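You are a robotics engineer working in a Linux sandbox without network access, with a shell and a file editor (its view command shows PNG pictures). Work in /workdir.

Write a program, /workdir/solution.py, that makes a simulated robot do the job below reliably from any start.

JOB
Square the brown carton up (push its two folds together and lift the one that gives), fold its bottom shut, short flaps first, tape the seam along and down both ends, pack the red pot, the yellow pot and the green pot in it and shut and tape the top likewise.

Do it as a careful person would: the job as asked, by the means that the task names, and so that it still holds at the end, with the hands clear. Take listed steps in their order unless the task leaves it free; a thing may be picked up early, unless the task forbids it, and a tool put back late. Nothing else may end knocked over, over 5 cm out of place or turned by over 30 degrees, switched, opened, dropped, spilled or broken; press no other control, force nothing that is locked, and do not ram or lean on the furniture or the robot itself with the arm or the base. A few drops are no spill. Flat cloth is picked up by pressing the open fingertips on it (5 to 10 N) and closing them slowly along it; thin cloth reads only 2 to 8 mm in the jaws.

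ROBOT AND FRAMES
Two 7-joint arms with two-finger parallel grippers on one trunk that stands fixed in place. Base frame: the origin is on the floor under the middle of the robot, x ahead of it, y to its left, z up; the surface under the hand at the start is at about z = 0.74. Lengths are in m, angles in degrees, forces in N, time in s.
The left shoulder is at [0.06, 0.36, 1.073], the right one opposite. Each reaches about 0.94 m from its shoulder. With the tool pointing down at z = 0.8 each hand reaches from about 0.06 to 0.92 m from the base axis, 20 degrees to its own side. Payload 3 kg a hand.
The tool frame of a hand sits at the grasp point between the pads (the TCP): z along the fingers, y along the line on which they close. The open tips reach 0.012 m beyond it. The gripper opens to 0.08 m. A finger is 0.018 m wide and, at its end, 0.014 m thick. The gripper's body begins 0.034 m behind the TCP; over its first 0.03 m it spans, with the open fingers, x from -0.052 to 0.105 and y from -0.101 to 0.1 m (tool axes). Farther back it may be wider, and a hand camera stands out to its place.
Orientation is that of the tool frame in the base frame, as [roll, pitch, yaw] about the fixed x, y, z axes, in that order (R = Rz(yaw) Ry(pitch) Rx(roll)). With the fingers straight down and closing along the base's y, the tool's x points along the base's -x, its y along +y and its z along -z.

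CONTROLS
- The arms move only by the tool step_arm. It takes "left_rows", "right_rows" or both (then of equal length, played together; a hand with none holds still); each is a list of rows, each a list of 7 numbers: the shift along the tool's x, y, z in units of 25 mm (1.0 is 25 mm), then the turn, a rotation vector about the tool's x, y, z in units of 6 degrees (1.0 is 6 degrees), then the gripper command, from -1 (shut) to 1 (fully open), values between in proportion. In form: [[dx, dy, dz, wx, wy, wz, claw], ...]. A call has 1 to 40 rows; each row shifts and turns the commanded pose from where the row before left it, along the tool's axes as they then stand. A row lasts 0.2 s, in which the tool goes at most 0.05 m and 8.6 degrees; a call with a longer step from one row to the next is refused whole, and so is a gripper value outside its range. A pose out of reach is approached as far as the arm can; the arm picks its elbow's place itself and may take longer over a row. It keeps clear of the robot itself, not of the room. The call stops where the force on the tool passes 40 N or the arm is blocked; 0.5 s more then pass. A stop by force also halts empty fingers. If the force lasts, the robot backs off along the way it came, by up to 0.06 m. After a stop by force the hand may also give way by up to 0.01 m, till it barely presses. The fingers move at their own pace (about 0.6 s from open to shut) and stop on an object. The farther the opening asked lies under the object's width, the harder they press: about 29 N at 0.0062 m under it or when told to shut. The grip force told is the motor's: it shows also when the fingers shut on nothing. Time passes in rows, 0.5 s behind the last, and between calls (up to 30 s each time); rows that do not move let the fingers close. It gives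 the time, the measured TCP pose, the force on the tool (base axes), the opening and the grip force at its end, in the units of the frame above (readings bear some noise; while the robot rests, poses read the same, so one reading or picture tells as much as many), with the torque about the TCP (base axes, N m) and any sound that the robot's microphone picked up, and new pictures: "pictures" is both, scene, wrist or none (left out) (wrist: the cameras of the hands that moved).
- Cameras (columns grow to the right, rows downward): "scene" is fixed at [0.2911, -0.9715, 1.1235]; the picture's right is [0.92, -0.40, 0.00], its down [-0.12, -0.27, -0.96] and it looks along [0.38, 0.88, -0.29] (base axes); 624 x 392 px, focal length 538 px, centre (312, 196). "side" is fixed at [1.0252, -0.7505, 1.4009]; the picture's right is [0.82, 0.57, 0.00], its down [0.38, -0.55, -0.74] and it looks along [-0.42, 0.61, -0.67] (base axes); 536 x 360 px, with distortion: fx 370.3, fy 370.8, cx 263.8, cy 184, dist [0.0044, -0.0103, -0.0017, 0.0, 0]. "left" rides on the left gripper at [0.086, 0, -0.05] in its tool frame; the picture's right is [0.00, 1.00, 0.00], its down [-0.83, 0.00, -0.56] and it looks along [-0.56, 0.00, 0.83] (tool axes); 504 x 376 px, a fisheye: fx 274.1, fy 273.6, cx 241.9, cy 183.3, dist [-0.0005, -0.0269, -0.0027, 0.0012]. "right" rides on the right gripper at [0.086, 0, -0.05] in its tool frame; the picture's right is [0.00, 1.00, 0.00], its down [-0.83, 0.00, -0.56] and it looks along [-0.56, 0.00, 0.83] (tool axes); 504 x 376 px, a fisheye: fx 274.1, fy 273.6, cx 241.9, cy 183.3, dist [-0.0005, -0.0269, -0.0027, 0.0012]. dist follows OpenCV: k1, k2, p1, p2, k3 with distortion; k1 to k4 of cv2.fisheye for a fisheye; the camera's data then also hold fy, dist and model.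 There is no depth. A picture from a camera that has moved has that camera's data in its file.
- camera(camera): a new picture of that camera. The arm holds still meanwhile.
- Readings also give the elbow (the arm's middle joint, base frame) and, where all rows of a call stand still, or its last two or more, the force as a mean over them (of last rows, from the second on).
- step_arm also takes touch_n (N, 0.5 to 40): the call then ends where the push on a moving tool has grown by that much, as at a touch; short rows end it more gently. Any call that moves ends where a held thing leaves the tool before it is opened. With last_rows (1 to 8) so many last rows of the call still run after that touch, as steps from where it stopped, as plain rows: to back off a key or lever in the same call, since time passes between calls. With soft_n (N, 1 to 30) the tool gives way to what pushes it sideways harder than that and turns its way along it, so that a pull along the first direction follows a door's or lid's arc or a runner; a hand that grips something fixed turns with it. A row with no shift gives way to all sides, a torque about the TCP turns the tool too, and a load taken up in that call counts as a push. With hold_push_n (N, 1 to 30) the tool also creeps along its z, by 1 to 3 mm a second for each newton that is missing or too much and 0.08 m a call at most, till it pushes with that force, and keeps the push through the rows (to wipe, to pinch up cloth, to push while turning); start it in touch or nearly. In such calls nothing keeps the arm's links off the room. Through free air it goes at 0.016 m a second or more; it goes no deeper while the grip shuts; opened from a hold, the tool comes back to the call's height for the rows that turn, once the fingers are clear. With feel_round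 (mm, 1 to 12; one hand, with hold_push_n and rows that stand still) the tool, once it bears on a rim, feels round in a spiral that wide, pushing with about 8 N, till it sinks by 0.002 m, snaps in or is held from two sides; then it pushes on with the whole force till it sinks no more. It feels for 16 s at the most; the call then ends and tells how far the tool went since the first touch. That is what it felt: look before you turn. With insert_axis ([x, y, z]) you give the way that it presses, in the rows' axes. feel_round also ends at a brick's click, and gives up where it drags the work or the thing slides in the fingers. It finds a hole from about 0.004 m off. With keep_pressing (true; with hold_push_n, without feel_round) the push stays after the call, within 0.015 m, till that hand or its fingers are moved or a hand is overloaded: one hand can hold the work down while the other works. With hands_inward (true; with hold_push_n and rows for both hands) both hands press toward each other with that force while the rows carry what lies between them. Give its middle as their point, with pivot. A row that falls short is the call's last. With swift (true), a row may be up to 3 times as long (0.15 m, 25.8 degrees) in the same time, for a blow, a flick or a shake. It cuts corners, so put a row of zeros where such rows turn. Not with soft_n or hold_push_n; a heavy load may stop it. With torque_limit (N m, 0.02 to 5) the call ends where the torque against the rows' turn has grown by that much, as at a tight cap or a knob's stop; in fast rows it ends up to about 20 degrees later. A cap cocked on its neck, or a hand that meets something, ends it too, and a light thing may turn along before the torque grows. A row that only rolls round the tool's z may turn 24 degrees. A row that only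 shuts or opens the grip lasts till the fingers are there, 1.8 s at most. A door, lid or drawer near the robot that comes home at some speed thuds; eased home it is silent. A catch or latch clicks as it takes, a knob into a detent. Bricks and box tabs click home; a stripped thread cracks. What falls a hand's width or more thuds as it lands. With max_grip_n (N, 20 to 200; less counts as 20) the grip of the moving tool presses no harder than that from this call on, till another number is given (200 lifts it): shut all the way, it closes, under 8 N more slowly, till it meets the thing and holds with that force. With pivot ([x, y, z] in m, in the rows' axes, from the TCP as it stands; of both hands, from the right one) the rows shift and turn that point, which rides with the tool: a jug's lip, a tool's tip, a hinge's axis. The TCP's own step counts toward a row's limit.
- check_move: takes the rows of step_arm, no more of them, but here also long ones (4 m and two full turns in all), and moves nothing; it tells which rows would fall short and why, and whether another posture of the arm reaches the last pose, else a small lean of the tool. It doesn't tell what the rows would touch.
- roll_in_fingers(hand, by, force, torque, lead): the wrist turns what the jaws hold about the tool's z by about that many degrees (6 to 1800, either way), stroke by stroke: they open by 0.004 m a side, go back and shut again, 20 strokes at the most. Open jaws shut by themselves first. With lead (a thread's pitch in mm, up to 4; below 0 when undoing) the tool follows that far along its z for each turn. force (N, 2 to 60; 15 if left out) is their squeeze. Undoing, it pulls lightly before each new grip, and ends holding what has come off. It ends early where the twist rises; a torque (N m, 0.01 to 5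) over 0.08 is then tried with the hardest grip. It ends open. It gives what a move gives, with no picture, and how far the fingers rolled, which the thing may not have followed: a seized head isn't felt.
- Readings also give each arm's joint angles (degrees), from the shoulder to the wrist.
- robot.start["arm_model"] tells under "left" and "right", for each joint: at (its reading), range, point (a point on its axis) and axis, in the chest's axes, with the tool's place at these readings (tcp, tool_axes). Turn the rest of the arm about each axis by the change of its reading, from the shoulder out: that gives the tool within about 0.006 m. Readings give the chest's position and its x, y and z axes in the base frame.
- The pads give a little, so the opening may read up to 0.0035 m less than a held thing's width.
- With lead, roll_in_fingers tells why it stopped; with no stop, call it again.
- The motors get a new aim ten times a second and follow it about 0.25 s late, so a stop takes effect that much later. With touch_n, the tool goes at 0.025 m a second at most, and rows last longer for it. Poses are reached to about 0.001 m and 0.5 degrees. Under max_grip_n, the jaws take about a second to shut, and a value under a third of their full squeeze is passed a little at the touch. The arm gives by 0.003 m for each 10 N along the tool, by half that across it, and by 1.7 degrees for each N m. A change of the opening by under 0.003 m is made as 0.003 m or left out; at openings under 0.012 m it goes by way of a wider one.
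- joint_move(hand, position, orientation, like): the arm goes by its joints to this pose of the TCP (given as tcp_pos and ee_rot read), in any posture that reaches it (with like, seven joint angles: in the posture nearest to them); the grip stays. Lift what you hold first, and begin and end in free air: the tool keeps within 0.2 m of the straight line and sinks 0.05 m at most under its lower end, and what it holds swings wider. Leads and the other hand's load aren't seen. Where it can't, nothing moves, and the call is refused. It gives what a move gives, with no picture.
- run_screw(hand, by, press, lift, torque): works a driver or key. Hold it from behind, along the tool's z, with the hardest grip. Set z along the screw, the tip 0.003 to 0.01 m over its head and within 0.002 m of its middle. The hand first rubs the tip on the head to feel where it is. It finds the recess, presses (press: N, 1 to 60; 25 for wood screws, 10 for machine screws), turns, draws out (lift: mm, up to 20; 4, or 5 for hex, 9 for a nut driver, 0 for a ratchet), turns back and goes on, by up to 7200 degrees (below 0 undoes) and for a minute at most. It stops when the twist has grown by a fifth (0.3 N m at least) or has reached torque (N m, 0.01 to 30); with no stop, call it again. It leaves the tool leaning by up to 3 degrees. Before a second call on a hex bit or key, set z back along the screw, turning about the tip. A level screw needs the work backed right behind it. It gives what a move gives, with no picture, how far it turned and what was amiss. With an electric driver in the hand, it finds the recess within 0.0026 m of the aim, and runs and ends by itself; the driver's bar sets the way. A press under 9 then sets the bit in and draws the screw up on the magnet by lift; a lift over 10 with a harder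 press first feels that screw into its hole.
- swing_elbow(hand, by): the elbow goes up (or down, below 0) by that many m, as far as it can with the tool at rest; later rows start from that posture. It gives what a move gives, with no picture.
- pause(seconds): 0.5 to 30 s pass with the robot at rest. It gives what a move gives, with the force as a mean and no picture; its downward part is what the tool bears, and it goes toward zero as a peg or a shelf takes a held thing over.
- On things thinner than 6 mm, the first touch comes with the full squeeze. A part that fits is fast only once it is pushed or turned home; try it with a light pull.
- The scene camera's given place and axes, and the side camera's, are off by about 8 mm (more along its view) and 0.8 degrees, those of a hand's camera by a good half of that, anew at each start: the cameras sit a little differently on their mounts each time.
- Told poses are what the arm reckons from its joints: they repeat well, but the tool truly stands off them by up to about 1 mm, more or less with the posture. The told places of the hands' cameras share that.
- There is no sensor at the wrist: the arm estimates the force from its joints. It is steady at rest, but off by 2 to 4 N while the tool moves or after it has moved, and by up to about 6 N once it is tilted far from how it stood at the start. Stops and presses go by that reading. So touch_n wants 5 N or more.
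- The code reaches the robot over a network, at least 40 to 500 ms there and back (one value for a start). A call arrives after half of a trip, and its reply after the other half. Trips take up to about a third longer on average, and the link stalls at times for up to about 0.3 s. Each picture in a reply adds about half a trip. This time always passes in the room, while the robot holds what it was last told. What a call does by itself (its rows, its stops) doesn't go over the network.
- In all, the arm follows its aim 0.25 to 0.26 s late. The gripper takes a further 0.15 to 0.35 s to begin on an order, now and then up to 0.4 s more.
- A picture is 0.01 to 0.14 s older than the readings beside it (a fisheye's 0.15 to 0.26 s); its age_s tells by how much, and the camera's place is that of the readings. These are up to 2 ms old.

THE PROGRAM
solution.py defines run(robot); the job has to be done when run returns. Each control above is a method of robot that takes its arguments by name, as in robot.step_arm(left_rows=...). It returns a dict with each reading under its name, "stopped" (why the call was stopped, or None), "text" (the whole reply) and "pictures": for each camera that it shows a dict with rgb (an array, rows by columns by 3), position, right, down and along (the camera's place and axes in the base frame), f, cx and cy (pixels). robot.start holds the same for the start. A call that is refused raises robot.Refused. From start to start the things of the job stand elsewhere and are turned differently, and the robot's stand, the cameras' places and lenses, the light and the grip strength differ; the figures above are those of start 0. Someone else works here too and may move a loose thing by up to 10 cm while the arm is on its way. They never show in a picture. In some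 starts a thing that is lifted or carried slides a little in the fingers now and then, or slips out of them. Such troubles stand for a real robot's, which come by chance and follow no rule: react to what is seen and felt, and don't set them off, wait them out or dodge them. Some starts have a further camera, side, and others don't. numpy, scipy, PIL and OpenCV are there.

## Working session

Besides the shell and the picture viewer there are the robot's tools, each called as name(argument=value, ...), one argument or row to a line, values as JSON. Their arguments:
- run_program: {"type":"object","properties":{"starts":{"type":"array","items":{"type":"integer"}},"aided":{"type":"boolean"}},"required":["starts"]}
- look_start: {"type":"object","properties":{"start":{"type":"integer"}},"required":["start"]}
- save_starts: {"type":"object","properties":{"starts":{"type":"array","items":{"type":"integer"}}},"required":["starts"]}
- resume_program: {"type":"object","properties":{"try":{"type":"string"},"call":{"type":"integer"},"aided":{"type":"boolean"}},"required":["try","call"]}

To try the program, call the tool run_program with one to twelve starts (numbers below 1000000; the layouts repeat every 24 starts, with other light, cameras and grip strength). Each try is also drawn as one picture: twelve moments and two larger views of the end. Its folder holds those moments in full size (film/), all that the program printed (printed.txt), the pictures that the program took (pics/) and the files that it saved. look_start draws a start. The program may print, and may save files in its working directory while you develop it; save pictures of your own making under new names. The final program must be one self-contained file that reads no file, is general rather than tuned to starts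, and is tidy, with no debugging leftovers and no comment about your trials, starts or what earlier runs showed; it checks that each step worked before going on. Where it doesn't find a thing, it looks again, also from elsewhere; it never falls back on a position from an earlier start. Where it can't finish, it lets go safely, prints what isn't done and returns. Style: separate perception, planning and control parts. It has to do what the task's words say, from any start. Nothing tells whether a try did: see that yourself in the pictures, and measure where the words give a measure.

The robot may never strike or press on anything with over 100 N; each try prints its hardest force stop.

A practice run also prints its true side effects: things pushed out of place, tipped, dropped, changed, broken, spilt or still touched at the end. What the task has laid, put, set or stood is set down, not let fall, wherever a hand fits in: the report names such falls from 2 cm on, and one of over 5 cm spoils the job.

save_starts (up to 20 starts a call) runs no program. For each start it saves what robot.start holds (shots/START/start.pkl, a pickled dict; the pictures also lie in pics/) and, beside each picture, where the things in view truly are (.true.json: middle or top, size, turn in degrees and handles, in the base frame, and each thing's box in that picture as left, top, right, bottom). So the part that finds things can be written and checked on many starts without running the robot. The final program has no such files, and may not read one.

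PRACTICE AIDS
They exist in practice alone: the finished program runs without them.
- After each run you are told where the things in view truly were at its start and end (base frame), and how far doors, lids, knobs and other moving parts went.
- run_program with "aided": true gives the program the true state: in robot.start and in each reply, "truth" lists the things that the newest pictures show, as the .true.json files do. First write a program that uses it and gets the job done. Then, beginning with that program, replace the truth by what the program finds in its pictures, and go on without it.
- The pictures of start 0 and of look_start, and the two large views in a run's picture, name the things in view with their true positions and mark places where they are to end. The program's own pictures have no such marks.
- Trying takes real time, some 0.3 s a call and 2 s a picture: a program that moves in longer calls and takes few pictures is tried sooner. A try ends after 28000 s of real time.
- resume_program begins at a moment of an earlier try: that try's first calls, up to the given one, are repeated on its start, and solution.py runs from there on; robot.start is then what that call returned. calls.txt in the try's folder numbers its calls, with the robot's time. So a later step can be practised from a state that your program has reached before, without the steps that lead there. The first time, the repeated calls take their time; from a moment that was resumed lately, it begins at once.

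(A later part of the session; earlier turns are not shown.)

```bash
cd /workdir && sed -n 1,360p src/3_planning.py
```

```text
# ======================================================================================
# Planning: the arms and what they must keep clear of
# ======================================================================================

Pose = collections.namedtuple("Pose", "point axes opening")

OPEN = 0.08
DOWN = frame(-Z, -X)

# Balls (x, y, z, radius) that stand for a hand and for what it holds, in tool axes.
HAND_BALLS = [(0, y, z, 0.022) for y in (-0.08, -0.04, 0, 0.04, 0.08) for z in (-0.056, -0.09)] + [
    (0.088, 0, -0.065, 0.024), (-0.035, 0, -0.064, 0.022), (0, 0, -0.155, 0.046)]
GUN_BALLS = [(-0.077, 0.027, 0, 0.056), (-0.182, -0.032, 0, 0.028), (0.1, 0, 0, 0.02)]
POT_BALLS = [(0, 0, 0.014, 0.036)]


def shifted(pose, by, opening=None):
    return Pose(pose.point + by, pose.axes, pose.opening if opening is None else opening)


def tips_at(point, axes, opening):
    """The pose that puts the middle of the fingers' ends at that point."""
    return Pose(point - 0.012 * axes[:, 2], axes, opening)


def subdivide(starts, ways, step, turn_step):
    """Cuts the hands' ways into poses at most a step apart that belong together in time."""
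    poses = {hand: [starts[hand]] for hand in ways}
    for goals in zip(*ways.values()):
        legs = {hand: (poses[hand][-1], goal, rotvec(poses[hand][-1].axes.T @ goal.axes))
                for hand, goal in zip(ways, goals)}
        count = max(math.ceil(max(np.linalg.norm(b.point - a.point) / step,
                                  np.degrees(np.linalg.norm(twist)) / turn_step, 1) - 1e-6)
                    for a, b, twist in legs.values())
        for hand, (a, b, twist) in legs.items():
            poses[hand] += [Pose(a.point + (b.point - a.point) * k / count,
                                 a.axes @ Rotation.from_rotvec(twist * k / count).as_matrix(), b.opening)
                            for k in range(1, count + 1)]
    return {hand: way[1:] for hand, way in poses.items()}


def hand_balls(points, axes, opening, load=()):
    """The hand's balls (x, y, z, radius) for a row of tool poses."""
    fingers = [(0, side * (opening / 2 + out), z, radius) for side in (1, -1)
               for out, z, radius in ((0.007, 0.002, 0.009), (0.013, -0.022, 0.013))]
    local = np.array([*HAND_BALLS, *fingers, *load])
    centres = points[..., None, :] + local[:, :3] @ np.swapaxes(axes, -1, -2)
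    return np.concatenate([centres, np.broadcast_to(local[:, 3:], centres.shape[:-1] + (1,))], axis=-1)


def gap_between(first, second):
    """The smallest gap between two sets of balls."""
    distance = np.linalg.norm(first[..., :, None, :3] - second[..., None, :, :3], axis=-1)
    return (distance - first[..., :, None, 3] - second[..., None, :, 3]).min(axis=(-1, -2))


class Obstacles:
    """Blocks and cylinders, for measuring gaps to."""

    def __init__(self, solids):
        self.shapes = []
        for solid in solids:
            corners, k = solid.corners, len(solid.corners) // 2
            side, sweep = corners[1] - corners[0], corners[k] - corners[0]
            axes = frame(sweep, side)
            middle = corners.mean(axis=0)
            local = np.abs((corners - middle) @ axes)
            radius = np.hypot(local[:, 0], local[:, 1]).max() if k > 4 else 0.0
            self.shapes.append((middle, axes, local.max(axis=0) * ((0, 0, 1) if radius else 1), radius))

    def gap(self, balls):
        gap = np.full(balls.shape[:-2], 1.0)
        for middle, axes, half, radius in self.shapes:
            out = np.maximum(np.abs((balls[..., :3] - middle) @ axes) - half, 0)
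            distance = np.hypot(np.maximum(np.hypot(out[..., 0], out[..., 1]) - radius, 0), out[..., 2])
            gap = np.minimum(gap, (distance - balls[..., 3]).min(axis=-1))
        return gap


def fixed_solids(room):
    """The walls with their door posts, and the leaflet."""
    solids = [Solid.block(vec(room.edge + 0.72, -2, 0), X, 4 * Y, 3 * Z)]
    for y, out in ((room.left, Y), (room.right, -Y)):
        solids += [Solid.block(vec(room.edge - 0.06, y, 0), X, out, 3 * Z),
                   Solid.block(vec(room.edge - 0.07, y, 0) - 0.025 * out, 0.07 * X, out, 3 * Z)]
    if room.leaflet:
        ahead, left = room.leaflet.ahead, room.leaflet.left
        slope = 0.0965 * ahead + 0.265 * Z
        solids.append(Solid.block(room.leaflet.point(-0.006, -0.21), slope, 0.42 * left,
                                  0.3 * np.cross(left, unit(slope))))
    return solids


def loose_solids(scene):
    """The solids of the loose things, by name."""
    solids = {colour: pot_solids(pot) for colour, pot in scene.pots.items()}
    if scene.carton:
        solids["carton"] = scene.carton.solids()
    if scene.gun:
        solids["gun"] = lying_gun_solids(scene.gun)
    solids["table"] = [Solid.block(vec(scene.room.edge - 0.01, -2, TABLE), X, 4 * Y, -0.2 * Z)]
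    return solids


def obstacles(scene, but=()):
    loose = [solid for name, solids in loose_solids(scene).items() if name not in but for solid in solids]
    return Obstacles(fixed_solids(scene.room) + loose)


class Arm:
    """An arm's kinematics, worked out for many postures at a time."""

    RADII = vec(0.07, 0.07, 0.065, 0.065, 0.06, 0.055, 0.035, 0.05, 0.05, 0.048)

    def __init__(self, start, hand):
        model = start["arm_model"][hand]
        chest, origin = np.array(start["chest axes"], float), np.array(start["chest position"], float)
        self.zero = np.array(model["at"], float)
        self.low, self.high = np.array(model["range"], float).T
        self.pivots = np.array(model["point"]) @ chest + origin
        self.hinges = np.array([unit(axis) for axis in model["axis"]]) @ chest
        self.tcp = np.array(model["tcp"]) @ chest + origin
        self.tool = Rotation.from_matrix((np.array(model["tool_axes"]) @ chest).T).as_matrix()
        self.backward = -np.sign(self.hinges[6] @ self.tool[:, 2])     # the arms mirror each other
        self.crosses = np.array([np.cross(np.eye(3), axis) for axis in self.hinges])

    def chain(self, postures):
        """The tool's place and axes, and each joint's pivot and axis."""
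        angles = np.radians(postures - self.zero)[..., None, None]
        turns = np.eye(3) + np.sin(angles) * self.crosses + (1 - np.cos(angles)) * (self.crosses @ self.crosses)
        axes, shift, pivots, hinges = np.eye(3), np.zeros(postures.shape[:-1] + (3,)), [], []
        for i in range(7):
            pivots.append(axes @ self.pivots[i] + shift)
            axes = axes @ turns[..., i, :, :]
            hinges.append(axes @ self.hinges[i])
            shift = pivots[-1] - axes @ self.pivots[i]
        return axes @ self.tcp + shift, axes @ self.tool, np.stack(pivots, axis=-2), np.stack(hinges, axis=-2)

    def solve(self, postures, pose, rounds):
        """Moves the postures to the pose with the least joint motion, as the robot does.

        Gives them with what they miss the pose by and how freely they move there.
        """
        for k in range(rounds + 1):
            point, axes, pivots, hinges = self.chain(postures)
            miss = np.c_[pose.point - point, 0.3 * rotvec(pose.axes @ np.swapaxes(axes, 1, 2))]
            rates = np.concatenate([np.cross(hinges, point[:, None] - pivots), 0.3 * hinges], axis=2)
            square = np.swapaxes(rates, 1, 2) @ rates
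            if k == rounds:
                return postures, np.linalg.norm(miss, axis=1), np.sqrt(np.abs(np.linalg.eigvalsh(square)[:, 0]))
            change = (rates @ np.linalg.solve(square + 1e-4 * np.eye(6), miss[..., None]))[..., 0]
            change *= np.minimum(1, 0.4 / (np.abs(change).max(axis=1, keepdims=True) + 1e-9))
            postures = np.clip(postures + np.degrees(change), self.low, self.high)

    def postures(self, pose, near):
        """A spread of postures that reach the pose, with the elbow up and the shoulder forward."""
        seeds = np.random.default_rng(0).uniform((-50, -10, -70, 60, -150, 10, -190), (50, 50, 70, 150, 150, 130, 100), (150, 7))
        found, miss, _ = self.solve(np.vstack([near, seeds]), pose, 30)
        kept = []
        for posture in found[(miss < 5e-4) & (np.abs(found[:, 0]) < 115) & (np.abs(found[:, 2]) < 125)]:
            if all(np.abs(posture - other).max() > 7 for other in kept):
                kept.append(posture)
        return np.array(kept).reshape(-1, 7)

    def balls(self, postures):
        """Balls (x, y, z, radius) that stand for the links, without the hand."""
        _, _, pivots, hinges = self.chain(postures)
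        shoulder, upper, elbow, wrist, flange = (pivots[..., i, :] for i in (1, 2, 3, 4, 6))
        bend, fork = hinges[..., 3, :], -hinges[..., 5, :]
        back, rear = self.backward * hinges[..., 4, :], self.backward * hinges[..., 6, :]
        centres = np.stack([(shoulder + upper) / 2, upper, elbow + 0.05 * bend, elbow - 0.05 * bend,
                            wrist + 0.3 * back, wrist + 0.21 * back, wrist + 0.11 * back + 0.075 * fork,
                            wrist + 0.07 * fork, wrist, flange + 0.125 * rear], axis=-2)
        return np.concatenate([centres, np.broadcast_to(self.RADII[:, None], centres.shape[:-1] + (1,))], axis=-1)

    def all_balls(self, postures, load=()):
        return np.concatenate([self.balls(postures), hand_balls(*self.chain(postures)[:2], OPEN, load)], axis=-2)


class Planner:
    """Finds postures in which tool paths can be followed, and joint routes to them."""

    GAP = 0.04          # gaps, joint margins and mobilities from which on all is well
    MARGIN = 20.0
    MOBILITY = 0.06

    def __init__(self, start):
        self.arms = {hand: Arm(start, hand) for hand in HANDS}

    def hand_gap(self, path, around, load=()):
        return min(around.gap(hand_balls(pose.point, pose.axes, pose.opening, load)) for pose in path)

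    def tracks(self, hand, path, now, around):
        """Each way to follow the path: its postures, and a score that is above 0 if it works."""
        arm = self.arms[hand]
        postures = arm.postures(path[0], now)
        if not len(postures):
            return np.zeros((0, len(path), 7)), np.zeros(0)
        track, score = [], np.ones(len(postures))
        for pose in path:
            postures, miss, mobility = arm.solve(postures, pose, 3)
            margin = np.minimum(postures - arm.low, arm.high - postures).min(axis=1)
            score = np.min([score, (margin - 2) / self.MARGIN, mobility / self.MOBILITY - 0.1, 1.2 - miss / 0.001], axis=0)
            track.append(postures)
        track = np.stack(track, axis=1)
        return track, np.minimum(score, around.gap(arm.balls(track)).min(axis=1) / self.GAP)

    def postures(self, ways, now, scene, touched=(), load=(), apart_till=None):
        """The best postures to begin these ways in: (score, {hand: track of postures}).

        With `apart_till` the other arm stays where it is for only that many poses of the path.
        """
        starts = {hand: way[0] for hand, way in ways.items()}
        paths = subdivide(starts, ways, 0.04, 12)
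        links = obstacles(scene, but=[name for name in touched if name in POTS or name == "gun"])
        untouched = obstacles(scene, but=[*touched, "table"])
        limit = min(self.hand_gap(path, untouched, load) for path in paths.values()) / (self.GAP / 4)
        choices = {}
        for hand in HANDS:
            if hand not in ways:
                choices[hand] = [(1.0, 0.0, now[hand][None], self.arms[hand].all_balls(now[hand][None]))]
                continue
            tracks, scores = self.tracks(hand, paths[hand], now[hand], links)
            costs = 0.001 * np.linalg.norm(tracks[:, 0] - now[hand], axis=1)
            choices[hand] = [(scores[i], costs[i], tracks[i], self.arms[hand].all_balls(tracks[i, :apart_till], load))
                             for i in np.argsort(costs - scores)[:10]]
        best, best_worth = (-np.inf, {}), -np.inf
        for left, right in itertools.product(*choices.values()):
            arms_only = len(Arm.RADII)
            between = min(gap_between(left[3][:, :arms_only], right[3]).min(), gap_between(left[3], right[3][:, :arms_only]).min())
            score = min(left[0], right[0], between / self.GAP)
            worth = score + 0.2 * (left[0] + right[0]) - left[1] - right[1]
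            if worth > best_worth:
                tracks = {hand: choice[2] for hand, choice in zip(HANDS, (left, right)) if hand in ways}
                best, best_worth = (min(score, limit), tracks), worth
        return best

    def route(self, hand, now, goal, scene, load=()):
        """Postures that lead from the present one to the goal through free air, or None."""
        arm, around = self.arms[hand], obstacles(scene)
        other = next(self.arms[h].all_balls(now[h]) for h in HANDS if h != hand)

        def gaps(postures):
            balls = arm.all_balls(postures, load)
            return np.minimum(around.gap(balls), gap_between(balls, other))

        def free(first, last):
            share = np.linspace(0, 1, 21)[:, None]
            postures = first[:, None] + (last - first)[:, None] * share
            points = arm.chain(postures)[0]
            line = points[:, :1] + (points[:, -1:] - points[:, :1]) * share
            near_line = np.linalg.norm(points - line, axis=2).max(axis=1) < 0.17
            stays_up = points[..., 2].min(axis=1) > np.minimum(points[:, 0, 2], points[:, -1, 2]) - 0.04
            return near_line & stays_up & (gaps(postures).min(axis=1) > wanted)

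        start = now[hand]
        wanted = min(0.035, gaps(start) - 0.004, gaps(goal) - 0.004)
        if free(start[None], goal[None])[0]:
            return [goal]
        random = np.random.default_rng(0)
        for count, spread in ((1, 12), (1, 25), (2, 15), (2, 28), (3, 15), (3, 28)):
            stops = np.linspace(start, goal, count + 2) + np.zeros((300, 1, 1))
            stops[:, 1:-1] += random.normal(0, spread, (300, 1, 7)) + random.normal(0, spread / 3, (300, count, 7))
            stops[:, 1:-1] = np.clip(stops[:, 1:-1], arm.low + 8, arm.high - 8)
            for k in range(count + 1):
                stops = stops[free(stops[:, k], stops[:, k + 1])] if len(stops) else stops
            if len(stops):
                return list(stops[np.linalg.norm(np.diff(stops, axis=1), axis=2).sum(axis=1).argmin(), 1:])
        return None


# ======================================================================================
# Planning: places
# ======================================================================================

SEAM_YAW = -21.0        # gives each arm one end and one side of the box


def gun_side(scene):
    """The y of the gun's leftmost point."""
    return max(solid.corners[:, 1].max() for solid in lying_gun_solids(scene.gun))


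def before_leaflet(room, right, left):
    """The least x of the leaflet's foot between these two y."""
    if room.leaflet is None:
        return room.edge + 0.7
    sides = np.clip([right, left], room.leaflet.y - 0.21, room.leaflet.y + 0.21) - room.leaflet.y
    return room.leaflet.x - (math.tan(math.radians(room.leaflet.yaw)) * sides).max()


def work_place(scene):
    """Where the box is to stand: in good reach of both arms, and clear of wall, gun and leaflet."""
    room = scene.room
    y = max(min(-0.07, room.left - 0.48), gun_side(scene) + 0.31)
    return Box(max(min(0.63, before_leaflet(room, y - 0.15, y) - 0.22), room.edge + 0.1), y, SEAM_YAW)


def opening_place(scene, place):
    """Where the flat carton is to lie, with room for the right hand between its fold and the gun."""
    gun = Obstacles(lying_gun_solids(scene.gun))
    for y in place.y - 0.05 + np.arange(0, 0.2, 0.01):
        x = min(0.63, before_leaflet(scene.room, y - 0.26, y + 0.22) - 0.165)
        flat = Tube(max(x, scene.room.edge + 0.09), y, -90.0)
        balls = np.vstack([hand_balls(*pose) for pose in joined(square_up(flat))["right"]])
        if gun.gap(balls) > 0.02 and y - 0.26 > gun_side(scene) + 0.03:
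            break
    return flat


class WorkSpace:
    """The room that the hands and the carton will need, which the pots have to leave."""

    def __init__(self, flat, place):
        tube, shut = replace(flat, skew=75), replace(place, long_flaps=(90, 90))
        wrist = [(0, 0, -0.215, 0.056)]
        balls = []
        for manoeuvre in (square_up(flat), stand_up(tube, place), turn_over(shut)):
            ways = joined(manoeuvre)
            for path in subdivide({hand: way[0] for hand, way in ways.items()}, ways, 0.03, 15).values():
                balls += [hand_balls(*pose, wrist) for pose in path]
        self.balls = np.vstack(balls)
        self.cartons = Obstacles(flat.solids() + replace(flat, skew=140).solids())
        self.place = place

    def allows(self, pot, margin=0.0):
        if (pot.point() - self.place.point()) @ self.place.left < 0.235 + margin:
            return False
        body = Solid.cylinder(pot.point(), POT_RADIUS + margin, POT_HEIGHT, sides=8)
        return (Obstacles([body]).gap(self.balls) > 0.008
                and self.cartons.gap(np.r_[pot.point(z=TABLE + 0.02), POT_RADIUS + margin][None]) > 0.025)


def parkings(scene, space):
    """The pots that are in the way, each with a free spot to take it to; the best pairs first."""
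    def spaced(spot, others):
        return all(apart(spot.point(), other.point()) > 0.087 for other in others)

    room, pots = scene.room, scene.pots
    settled = [colour for colour, pot in pots.items() if space.allows(pot) and pot.y < room.left - 0.075
               and all(apart(pot.point(), other.point()) > 0.075 for other in pots.values() if other is not pot)]
    if len(settled) == len(pots):
        return
    grid = [Thing(x, y) for x in np.arange(max(room.edge + 0.045, 0.47), 0.83, 0.015)
            for y in np.arange(room.left - 0.085, space.place.y + 0.12, -0.015)[::-1]]
    grid = [spot for spot in grid if space.allows(spot, margin=0.004)]
    for count, from_wall in itertools.product(range(len(settled), -1, -1), (0.17, 0.14, 0.11, 0.08)):
        for staying in itertools.combinations(settled, count):
            spots = []
            for spot in grid:
                if spot.y < room.left - from_wall and spaced(spot, spots + [pots[colour] for colour in staying]):
                    spots.append(spot)
            if len(spots) >= len(pots) - count:
                pairs = [(colour, spot) for colour in pots if colour not in staying for spot in spots[:len(pots) - count + 1]
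                         if spaced(spot, [pot for name, pot in pots.items() if name != colour])
                         and apart(spot.point(), pots[colour].point()) > 0.01]
                yield from sorted(pairs, key=lambda pair: apart(pair[1].point(), pots[pair[0]].point()))
    raise Failure("there is no free place to put the pots aside")
```

```bash
cd /workdir && sed -n 361,700p src/3_planning.py
```

```text
# ======================================================================================
# Planning: tool paths. A manoeuvre is {phase: {hand: [poses]}}, in the order of its phases.
# ======================================================================================

def joined(manoeuvre, phases=None):
    """Each hand's poses over the phases; a hand that rests in one keeps its pose."""
    phases = [manoeuvre[name] for name in phases or manoeuvre]
    ways = {hand: [] for hand in HANDS if any(hand in phase for phase in phases)}
    for phase in phases:
        length = len(next(iter(phase.values())))
        for hand, way in ways.items():
            way += phase.get(hand) or (way[-1:] or next(p[hand] for p in phases if hand in p)[:1]) * length
    return ways


def mirrored(pose_of, steps, left=1):
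    """The same steps for both hands, each on its own side (1 or -1)."""
    return {hand: [pose_of(side, *step) for step in steps] for hand, side in zip(HANDS, (left, -left))}


def camera_pose(target, azimuth, tilt, distance, opening=OPEN):
    """The tool pose that looks at the target from that side, `tilt` off the vertical."""
    back = heading(azimuth) * sind(tilt) + Z * cosd(tilt)
    axes = leaning(heading(azimuth), tilt - 30)
    return Pose(target + distance * back - axes @ vec(0.086, 0, -0.05), axes, opening)


def overview(forward=0.0):
    """Poses from which the two hand cameras see the whole table."""
    return {"left": [Pose(vec(0.42 + forward, 0.14, 1.16), DOWN, OPEN)],
            "right": [Pose(vec(0.42 + forward, -0.38, 1.16), DOWN, OPEN)]}


def views_of(target, azimuth, tilt, distance):
    """Camera poses for that view, then for ones less and less like it."""
    for aside, steeper in itertools.product((0, 15, -15, 30, -30, 50, -50), (0, 10)):
        yield camera_pose(target, azimuth + aside, tilt - steeper, distance)


def stand_off(place):
    """Where the hands wait, with the work place in view of both."""
    middle = place.point(z=TABLE + 0.1)
    return {"left": [camera_pose(middle, 125, 36, 0.44)], "right": [camera_pose(middle, -125, 36, 0.44)]}


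def drag(flat, goal, hand="right"):
    """Flat fingertips slide the carton over the table."""
    def press(tube, height):
        return tips_at(tube.point(0.075, z=TABLE + height), leaning(-tube.left, 0), OPEN)
    return {"over": {hand: [press(flat, 0.12)]},
            "press": {hand: [press(flat, 0.03), press(flat, 0.004)]},
            "slide": {hand: [press(goal, 0.004)]},
            "off": {hand: [press(goal, 0.12)]}}


def square_up(flat):
    """The folds are pushed together and the right one lifted; then it is bent well past square."""
    way = flat.ahead
    fold, hinge = flat.point(-LENGTH / 2, z=TABLE + CARD), flat.point(LENGTH / 2, z=TABLE + CARD)

    def brace(lean, push, up=0.0):
        axes = leaning(-way, lean)
        tip = fold + (push - 0.0058 * sind(lean)) * way + (0.018 * sind(lean) - 0.0015 + up) * Z
        return tips_at(tip + 0.009 * axes[:, 0], axes, 0.05)

    def lift(angle, push, up=0.0):
        edge = hinge + WIDTH * (way * cosd(angle) + Z * max(0, sind(angle) - 0.035))
        return tips_at(edge + (0.009 - push) * way + (up - 0.0015) * Z, leaning(way, 0), 0.05)

    def straddle(angle, push, down=0.0):
        axes = frame(-Z * cosd(15) - way * sind(15), -flat.left)
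        ridge = hinge + WIDTH * (way * cosd(angle) + Z * sind(angle)) + CARD * Z
        depth = OPEN * sind(15)
        out = CARD * sind(angle) - depth * math.tan(math.radians(min(15, 90 - angle)))
        return tips_at(ridge - (depth + down) * Z + (out - push) * way + OPEN / 2 * axes[:, 1], axes, OPEN)

    first = [(2, 0), (2, 0.015), (6, 0.015), (12, 0.014), (20, 0.008), (30, 0.005), (45, 0.004), (55, 0.003)]
    second = [(17, 0, 0.002, -0.004), (30, 0, 0.003, -0.002), (40, 5, 0.003, 0), (50, 12, 0.003, 0),
              (60, 20, 0.003, 0.001), (70, 20, 0.002, 0.003), (82, 20, 0.002, 0.006)]
    return {
        "over": {"left": [brace(0, -0.012, 0.1)], "right": [lift(2, -0.012, 0.1)]},
        "beside": {"left": [brace(0, -0.012, 0.02), brace(0, -0.012)],
                   "right": [lift(2, -0.012, 0.02), lift(2, -0.012)]},
        "lift": {"left": [brace(0, push) for _, push in first], "right": [lift(*step) for step in first]},
        "ease": {"right": [lift(45, 0), lift(30, 0), lift(15, 0), lift(15, -0.02), lift(15, -0.02, 0.05)]},
        "straddle": {"right": [straddle(17, -0.015, -0.04), straddle(17, -0.015, -0.004)]},
        "raise": {"left": [brace(lean, push) for _, lean, push, _ in second],
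                  "right": [straddle(angle, push, down) for angle, _, push, down in second]},
        "release": {"left": [brace(20, -0.01, 0.002), brace(20, -0.03, 0.02)]},
        "aside": {"left": [brace(0, -0.06, 0.06), brace(0, -0.06, 0.1), brace(0, -0.14, 0.22)]},
        "bend": {"right": [straddle(angle, 0.001, 0.005) for angle in range(90, 141, 10)]},
        "back": {"right": [straddle(angle, 0, 0.002) for angle in range(130, 69, -10)] + [straddle(60, -0.02, -0.04)]},
        "off": {"right": [straddle(60, -0.02, -0.12)]},
    }


def stand_up(tube, place):
    """The upper bottom flap is pinched, and the tube swung on end and set at the work place."""
    forward, reach = tube.left, HEIGHT + 2 * FLAP - 0.018
    pinch = tube.point(WIDTH * cosd(tube.skew), 0.018 - HEIGHT / 2 - FLAP, TABLE + 1.5 * CARD + WIDTH * sind(tube.skew))
    level = frame(forward, tube.ahead)
    end = place.point(-WIDTH / 2 * cosd(tube.skew), -WIDTH / 2, TABLE + reach - 0.001)
    swing = [Pose(at_height(pinch + (end - pinch) * (1 - cosd(tilt)), TABLE + 0.022 + reach * sind(tilt) + WIDTH * cosd(tilt)),
                  frame(forward * cosd(tilt) - Z * sind(tilt), tube.ahead), 0) for tilt in range(0, 91, 10)]
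    upright = leaning(-place.ahead, 0)
    return {
        "over": {"right": [Pose(pinch - 0.08 * forward + 0.12 * Z, frame(forward - 0.6 * Z, tube.ahead), 0.05)]},
        "reach": {"right": [Pose(pinch - 0.06 * forward, level, 0.05), Pose(pinch, level, 0.05)]},
        "swing": {"right": swing + [Pose(end + 0.02 * Z, upright, 0)]},
        "set": {"right": [Pose(end, upright, 0)]},
        "off": {"right": [Pose(end + 0.02 * Z, upright, 0.03), Pose(end + 0.1 * Z, upright, 0.03)]},
    }


def fold_short_flaps(box):
    """One finger of each hand bends a short flap down into the box, so that it stays level."""
    def push(side, inward, height, opening):
        tip = box.point(side * (LENGTH / 2 + 0.0155 - inward + opening / 2), z=box.rim - SHORT_DROP + height + 0.0019)
        return tips_at(tip, leaning(-side * box.left, 12), opening)

    phases = {
        "over": [(-0.018, 0.13, 0.02)],
        "beside": [(-0.018, 0.05, 0.02)],
        "fold": [(0, 0.05, 0.03), (0.01, 0.048, 0.045), (0.02, 0.044, 0.06), (0.03, 0.035, OPEN),
                 (0.034, 0.02, OPEN), (0.034, 0.002, OPEN)],
        "bend": [(0.034, -0.037, OPEN), (0.026, -0.037, OPEN)],
        "off": [(0.034, -0.035, OPEN), (0.034, 0.03, OPEN), (0.02, 0.13, OPEN)],
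    }
    return {name: mirrored(push, steps, left=-1) for name, steps in phases.items()}


def flap_axes(box, side, angle):
    """A long flap's hinge, the way to its free edge and its outer normal."""
    out = side * box.left
    return (box.point(z=box.rim) + (WIDTH + CARD) / 2 * out,
            Z * cosd(angle) - out * sind(angle), out * cosd(angle) + Z * sind(angle))


def fold_long_flaps(box):
    """Both hands crease the long flaps down onto the short ones."""
    def push(side, angle, lean=35, along=0.055, off=0.0, up=0.0):
        hinge, way, normal = flap_axes(box, side, angle)
        axes = leaning(side * box.left, lean)
        if angle < 0:
            tip = hinge + FLAP * way + CARD / 2 * normal + (0.0095 + off) * side * box.left - 0.023 * Z
        else:
            tip = hinge + along * way + (0.002 + off) * normal + 0.009 * axes[:, 0] * np.clip(8 * axes[:, 0] @ normal, -1, 1)
        return tips_at(tip + up * Z, axes, 0.05)

    first = min(*box.long_flaps, -1)
    phases = {
        "over": [(first, 0, 0.055, 0.015, 0.08)],
        "beside": [(first, 0, 0.055, 0.015)],
        "fold": [(angle, 0) for angle in np.linspace(first, -1, 5)] + [
            (0, 0), (10, 5), (20, 20), (30,), (45,), (60,), (75, 35, 0.05), (90, 35, 0.05)],
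        "off": [(75, 35, 0.05), (60,), (45,), (30,), (15,), (15, 35, 0.11, 0.02)],
    }
    return {name: mirrored(push, steps) for name, steps in phases.items()}


def spread_long_flaps(box):
    """Both hands bend the long flaps outward, so that a hand fits between them."""
    def push(side, angle, along=0.055, off=0.0):
        hinge, way, normal = flap_axes(box, side, -angle)
        axes = leaning(side * box.left, 10)
        tip = hinge + along * way - (CARD / 2 + off) * normal - 0.009 * axes[:, 0] * np.clip(8 * axes[:, 0] @ normal, -1, 1)
        return tips_at(tip, axes, 0.05)

    phases = {
        "over": [(20, 0.17)],
        "inside": [(0, 0.11, 0.015), (0, 0.055, 0.015)],
        "bend": [(angle,) for angle in range(0, 106, 15)],
        "off": [(90,), (75,), (60,), (45,), (30,), (30, 0.2)],
    }
    return {name: mirrored(push, steps) for name, steps in phases.items()}


def turn_over(box):
    """The box is clamped between the fingertips; the right hand turns it about the left one."""
    def pivot(z, squeeze):
        axes = frame(-box.left * cosd(8) - Z * sind(8), Z)
        return tips_at(box.point(0, WIDTH / 2 + CARD + 0.00125 - squeeze, z - 0.009), axes, 0)

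    def crank(z, squeeze, angle):
        side, tilt = turn(box.left, angle) @ -Z, 8 * cosd(angle)
        axes = frame(box.left * cosd(tilt) + side * sind(tilt), side)
        return tips_at(box.point(0, squeeze - WIDTH / 2 - CARD - 0.009 * abs(sind(tilt)), z), axes, OPEN)

    grasp = box.rim - 0.062
    high, low = grasp + 0.06, TABLE + 0.0635
    phases = {
        "over": [(grasp + 0.12, -0.05, 0)],
        "beside": [(grasp, -0.02, 0)],
        "clamp": [(grasp, 0.008, 0)],
        "lift": [(high, 0.008, 0)],
        "turn": [(high, 0.008, angle) for angle in range(15, 181, 15)],
        "set": [(low, 0.008, 180)],
        "off": [(low, -0.02, 180), (low + 0.16, -0.05, 180)],
    }
    return {name: {"left": [pivot(*step[:2]) for step in steps], "right": [crank(*step) for step in steps]}
            for name, steps in phases.items()}


def handle_gun(gun):
    """The right hand comes down on the gun's handle; "set" is the same with the gun in it."""
    grip = Pose(gun.point(GUN_GRIP, z=GUN_MIDDLE), leaning(-gun.ahead, 0), 0.06)
    phases = {"over": [shifted(grip, 0.12 * Z)], "grip": [shifted(grip, 0.04 * Z), grip],
              "lift": [shifted(grip, 0.2 * Z, 0)], "lower": [shifted(grip, 0.015 * Z, 0)],
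              "set": [shifted(grip, 0 * Z, 0)], "off": [shifted(grip, 0.12 * Z)]}
    return {name: {"right": way} for name, way in phases.items()}


ROLLER_IN_HAND = vec(GUN_GRIP - ROLLER[0], -0.034, 0)


def roller_at(box, along, up, tilt):
    """The pose with the gun's roller there, from the middle of the lid; tilt 0 hangs it upright."""
    ahead = -Z * cosd(tilt) - box.ahead * sind(tilt)
    axes = frame(box.left, -ahead)
    return Pose(box.point(along, z=box.rim + CARD / 2 + up) - axes @ ROLLER_IN_HAND, axes, 0)


def hold_flaps(box):
    """The left fingers press both long flaps down at the near end."""
    def press(up, aside=0.0):
        return Pose(box.point(-0.08, aside, box.rim + up), leaning(-box.ahead, 0), 0.07)
    return {"over": {"left": [press(0.12)]}, "near": {"left": [press(0.06)]}, "press": {"left": [press(0.004)]},
            "off": {"left": [press(0.044), press(0.124, 0.15)]}}


def hold_box(box):
    """The left fingers press on the lid beside the seam."""
    def press(up, aside=0.0):
        return tips_at(box.point(0.02, 0.058 + aside, box.rim + 0.0067 + up), leaning(box.left, 35), OPEN)
    return {"over": {"left": [press(0.1, 0.08)]}, "near": {"left": [press(0.015)]}, "press": {"left": [press(-0.01)]},
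            "off": {"left": [press(0.09, 0.1)]}}


def lay_tape(box, far=0.0, top=0.0, near=0.0):
    """The gun rolls up the far end, along the seam and down the near end, where it cuts.

    `far`, `top` and `near` tell how much farther out than expected the roller met each face.
    """
    touch, tail = LENGTH / 2 + 0.0155, -0.05

    def at_far(out, up, tilt=0):
        return roller_at(box, touch + far + out, up + top, tilt)

    def at_near(out, up, tilt=-60):
        return roller_at(box, -touch - near - out, up + top, tilt)

    def cut(tilt):
        return at_near(max(0, 0.023 * cosd(tilt) + 0.014 * sind(tilt) - 0.012) - 0.005, tail, tilt)

    phases = {
        "over": [shifted(at_far(0.025, 0.04), -0.06 * box.left)],
        "ready": [at_far(0.02, 0.01), at_far(0.015, tail)],
        "far": [at_far(-0.009, tail)],
        "rise": [at_far(-0.009, -0.002), at_far(-0.011, 0.008), at_far(-0.016, 0.017),
                 at_far(-0.0275, 0.017, -5), at_far(-0.0305, 0.006, -10)],
        "begin": [roller_at(box, 0.05, 0.006 + top, -10)],
        "seam": [roller_at(box, -0.05, 0.006 + top, -10), at_near(-0.0225, 0.006, -15)],
        "round": [at_near(-0.0215, 0.015, -20), at_near(-0.0055, 0.015), at_near(0.0055, 0.008), at_near(0.006, -0.012)],
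        "near": [at_near(-0.005, -0.014)],
        "down": [at_near(-0.005, tail)],
        "cut": [cut(-45), cut(-35)],
        "off": [at_near(0.035, tail, -35), at_near(0.035, 0.07, -25)],
    }
    return {name: {"right": way} for name, way in phases.items()}


def take_pot(pot, axes, grip_height, lift, hand):
    """A pot is gripped from above and lifted."""
    grip = Pose(pot.point(z=TABLE + grip_height), axes, 0.074)
    phases = {"over": [shifted(grip, 0.085 * Z)], "grip": [shifted(grip, 0.04 * Z), grip],
              "lift": [shifted(grip, lift * Z, 0)]}
    return {name: {hand: way} for name, way in phases.items()}


def put_pot(foot, axes, grip_height, lift, hand):
    """The pot in the hand is set with its foot there, coming from `lift` above the table."""
    rest = Pose(foot + grip_height * Z, axes, 0)
    high = TABLE + lift - foot[2]
    phases = {"carry": [shifted(rest, high * Z)], "lower": [shifted(rest, 0.01 * Z)], "set": [rest],
              "off": [shifted(rest, 0.002 * Z, 0.068), shifted(rest, max(high, 0.085) * Z, 0.068)]}
    return {name: {hand: way} for name, way in phases.items()}


GRIP_YAWS = (180, 210, 150, 240, 120, 270, 90, 300, 60, 330, 30, 0)


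def parking_moves(scene, colour, spot):
    """Ways to take a pot to the spot, the plainest first. It is kept low where the way is free."""
    line = np.linspace(scene.pots[colour].point(z=TABLE + 0.035), spot.point(z=TABLE + 0.035), 20)
    others = Obstacles([solid for name, other in scene.pots.items() if name != colour for solid in pot_solids(other)])
    lift = 0.017 if others.gap(np.c_[line, np.full(20, POT_RADIUS)]) > 0.03 else 0.047

    def move(hand, lean, yaw, more, pot):
        return {**take_pot(pot, leaning(heading(yaw), lean), 0.027, lift, hand),
                **put_pot(spot.point(), leaning(heading(yaw + more), lean), 0.027, lift, hand)}

    for (hand, lean), yaw, more in itertools.product(
            [("left", 0), ("left", -20), ("right", 0), ("right", -20), ("left", -38), ("right", -38)], GRIP_YAWS, (0, 45, -45)):
        yield functools.partial(move, hand, lean, yaw, more)


# Where the pots go in the box: (side of the camera, offset to that side, lean, height of the foot).
# Two stand across the middle and one on them, which leaves the short flaps room to swing.
PACKING = [(-1, 0.039, 30, 0.0045), (1, 0.02, 22, 0.0045), (-1, 0.0095, 20, 0.045)]
PACKING_GRIP, PACKING_LIFT = 0.035, 0.185


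def fetching_moves(box, number):
    """Ways to take a pot with the lean that it needs in the box, the plainest first."""
    side, _, lean, _ = PACKING[number]
    for turned in (0, -30, 30, -60, 60, -90, 90, -120, 120, -150, 150, 180):
        axes = leaning(heading(box.yaw + 90 * side + turned), -lean)
        yield functools.partial(take_pot, axes=axes, grip_height=PACKING_GRIP, lift=PACKING_LIFT, hand="left")


def packing_move(box, number):
    side, offset, lean, foot = PACKING[number]
    return put_pot(box.point(0, side * offset, TABLE + foot), leaning(side * box.left, -lean),
                   PACKING_GRIP, PACKING_LIFT, "left")
```

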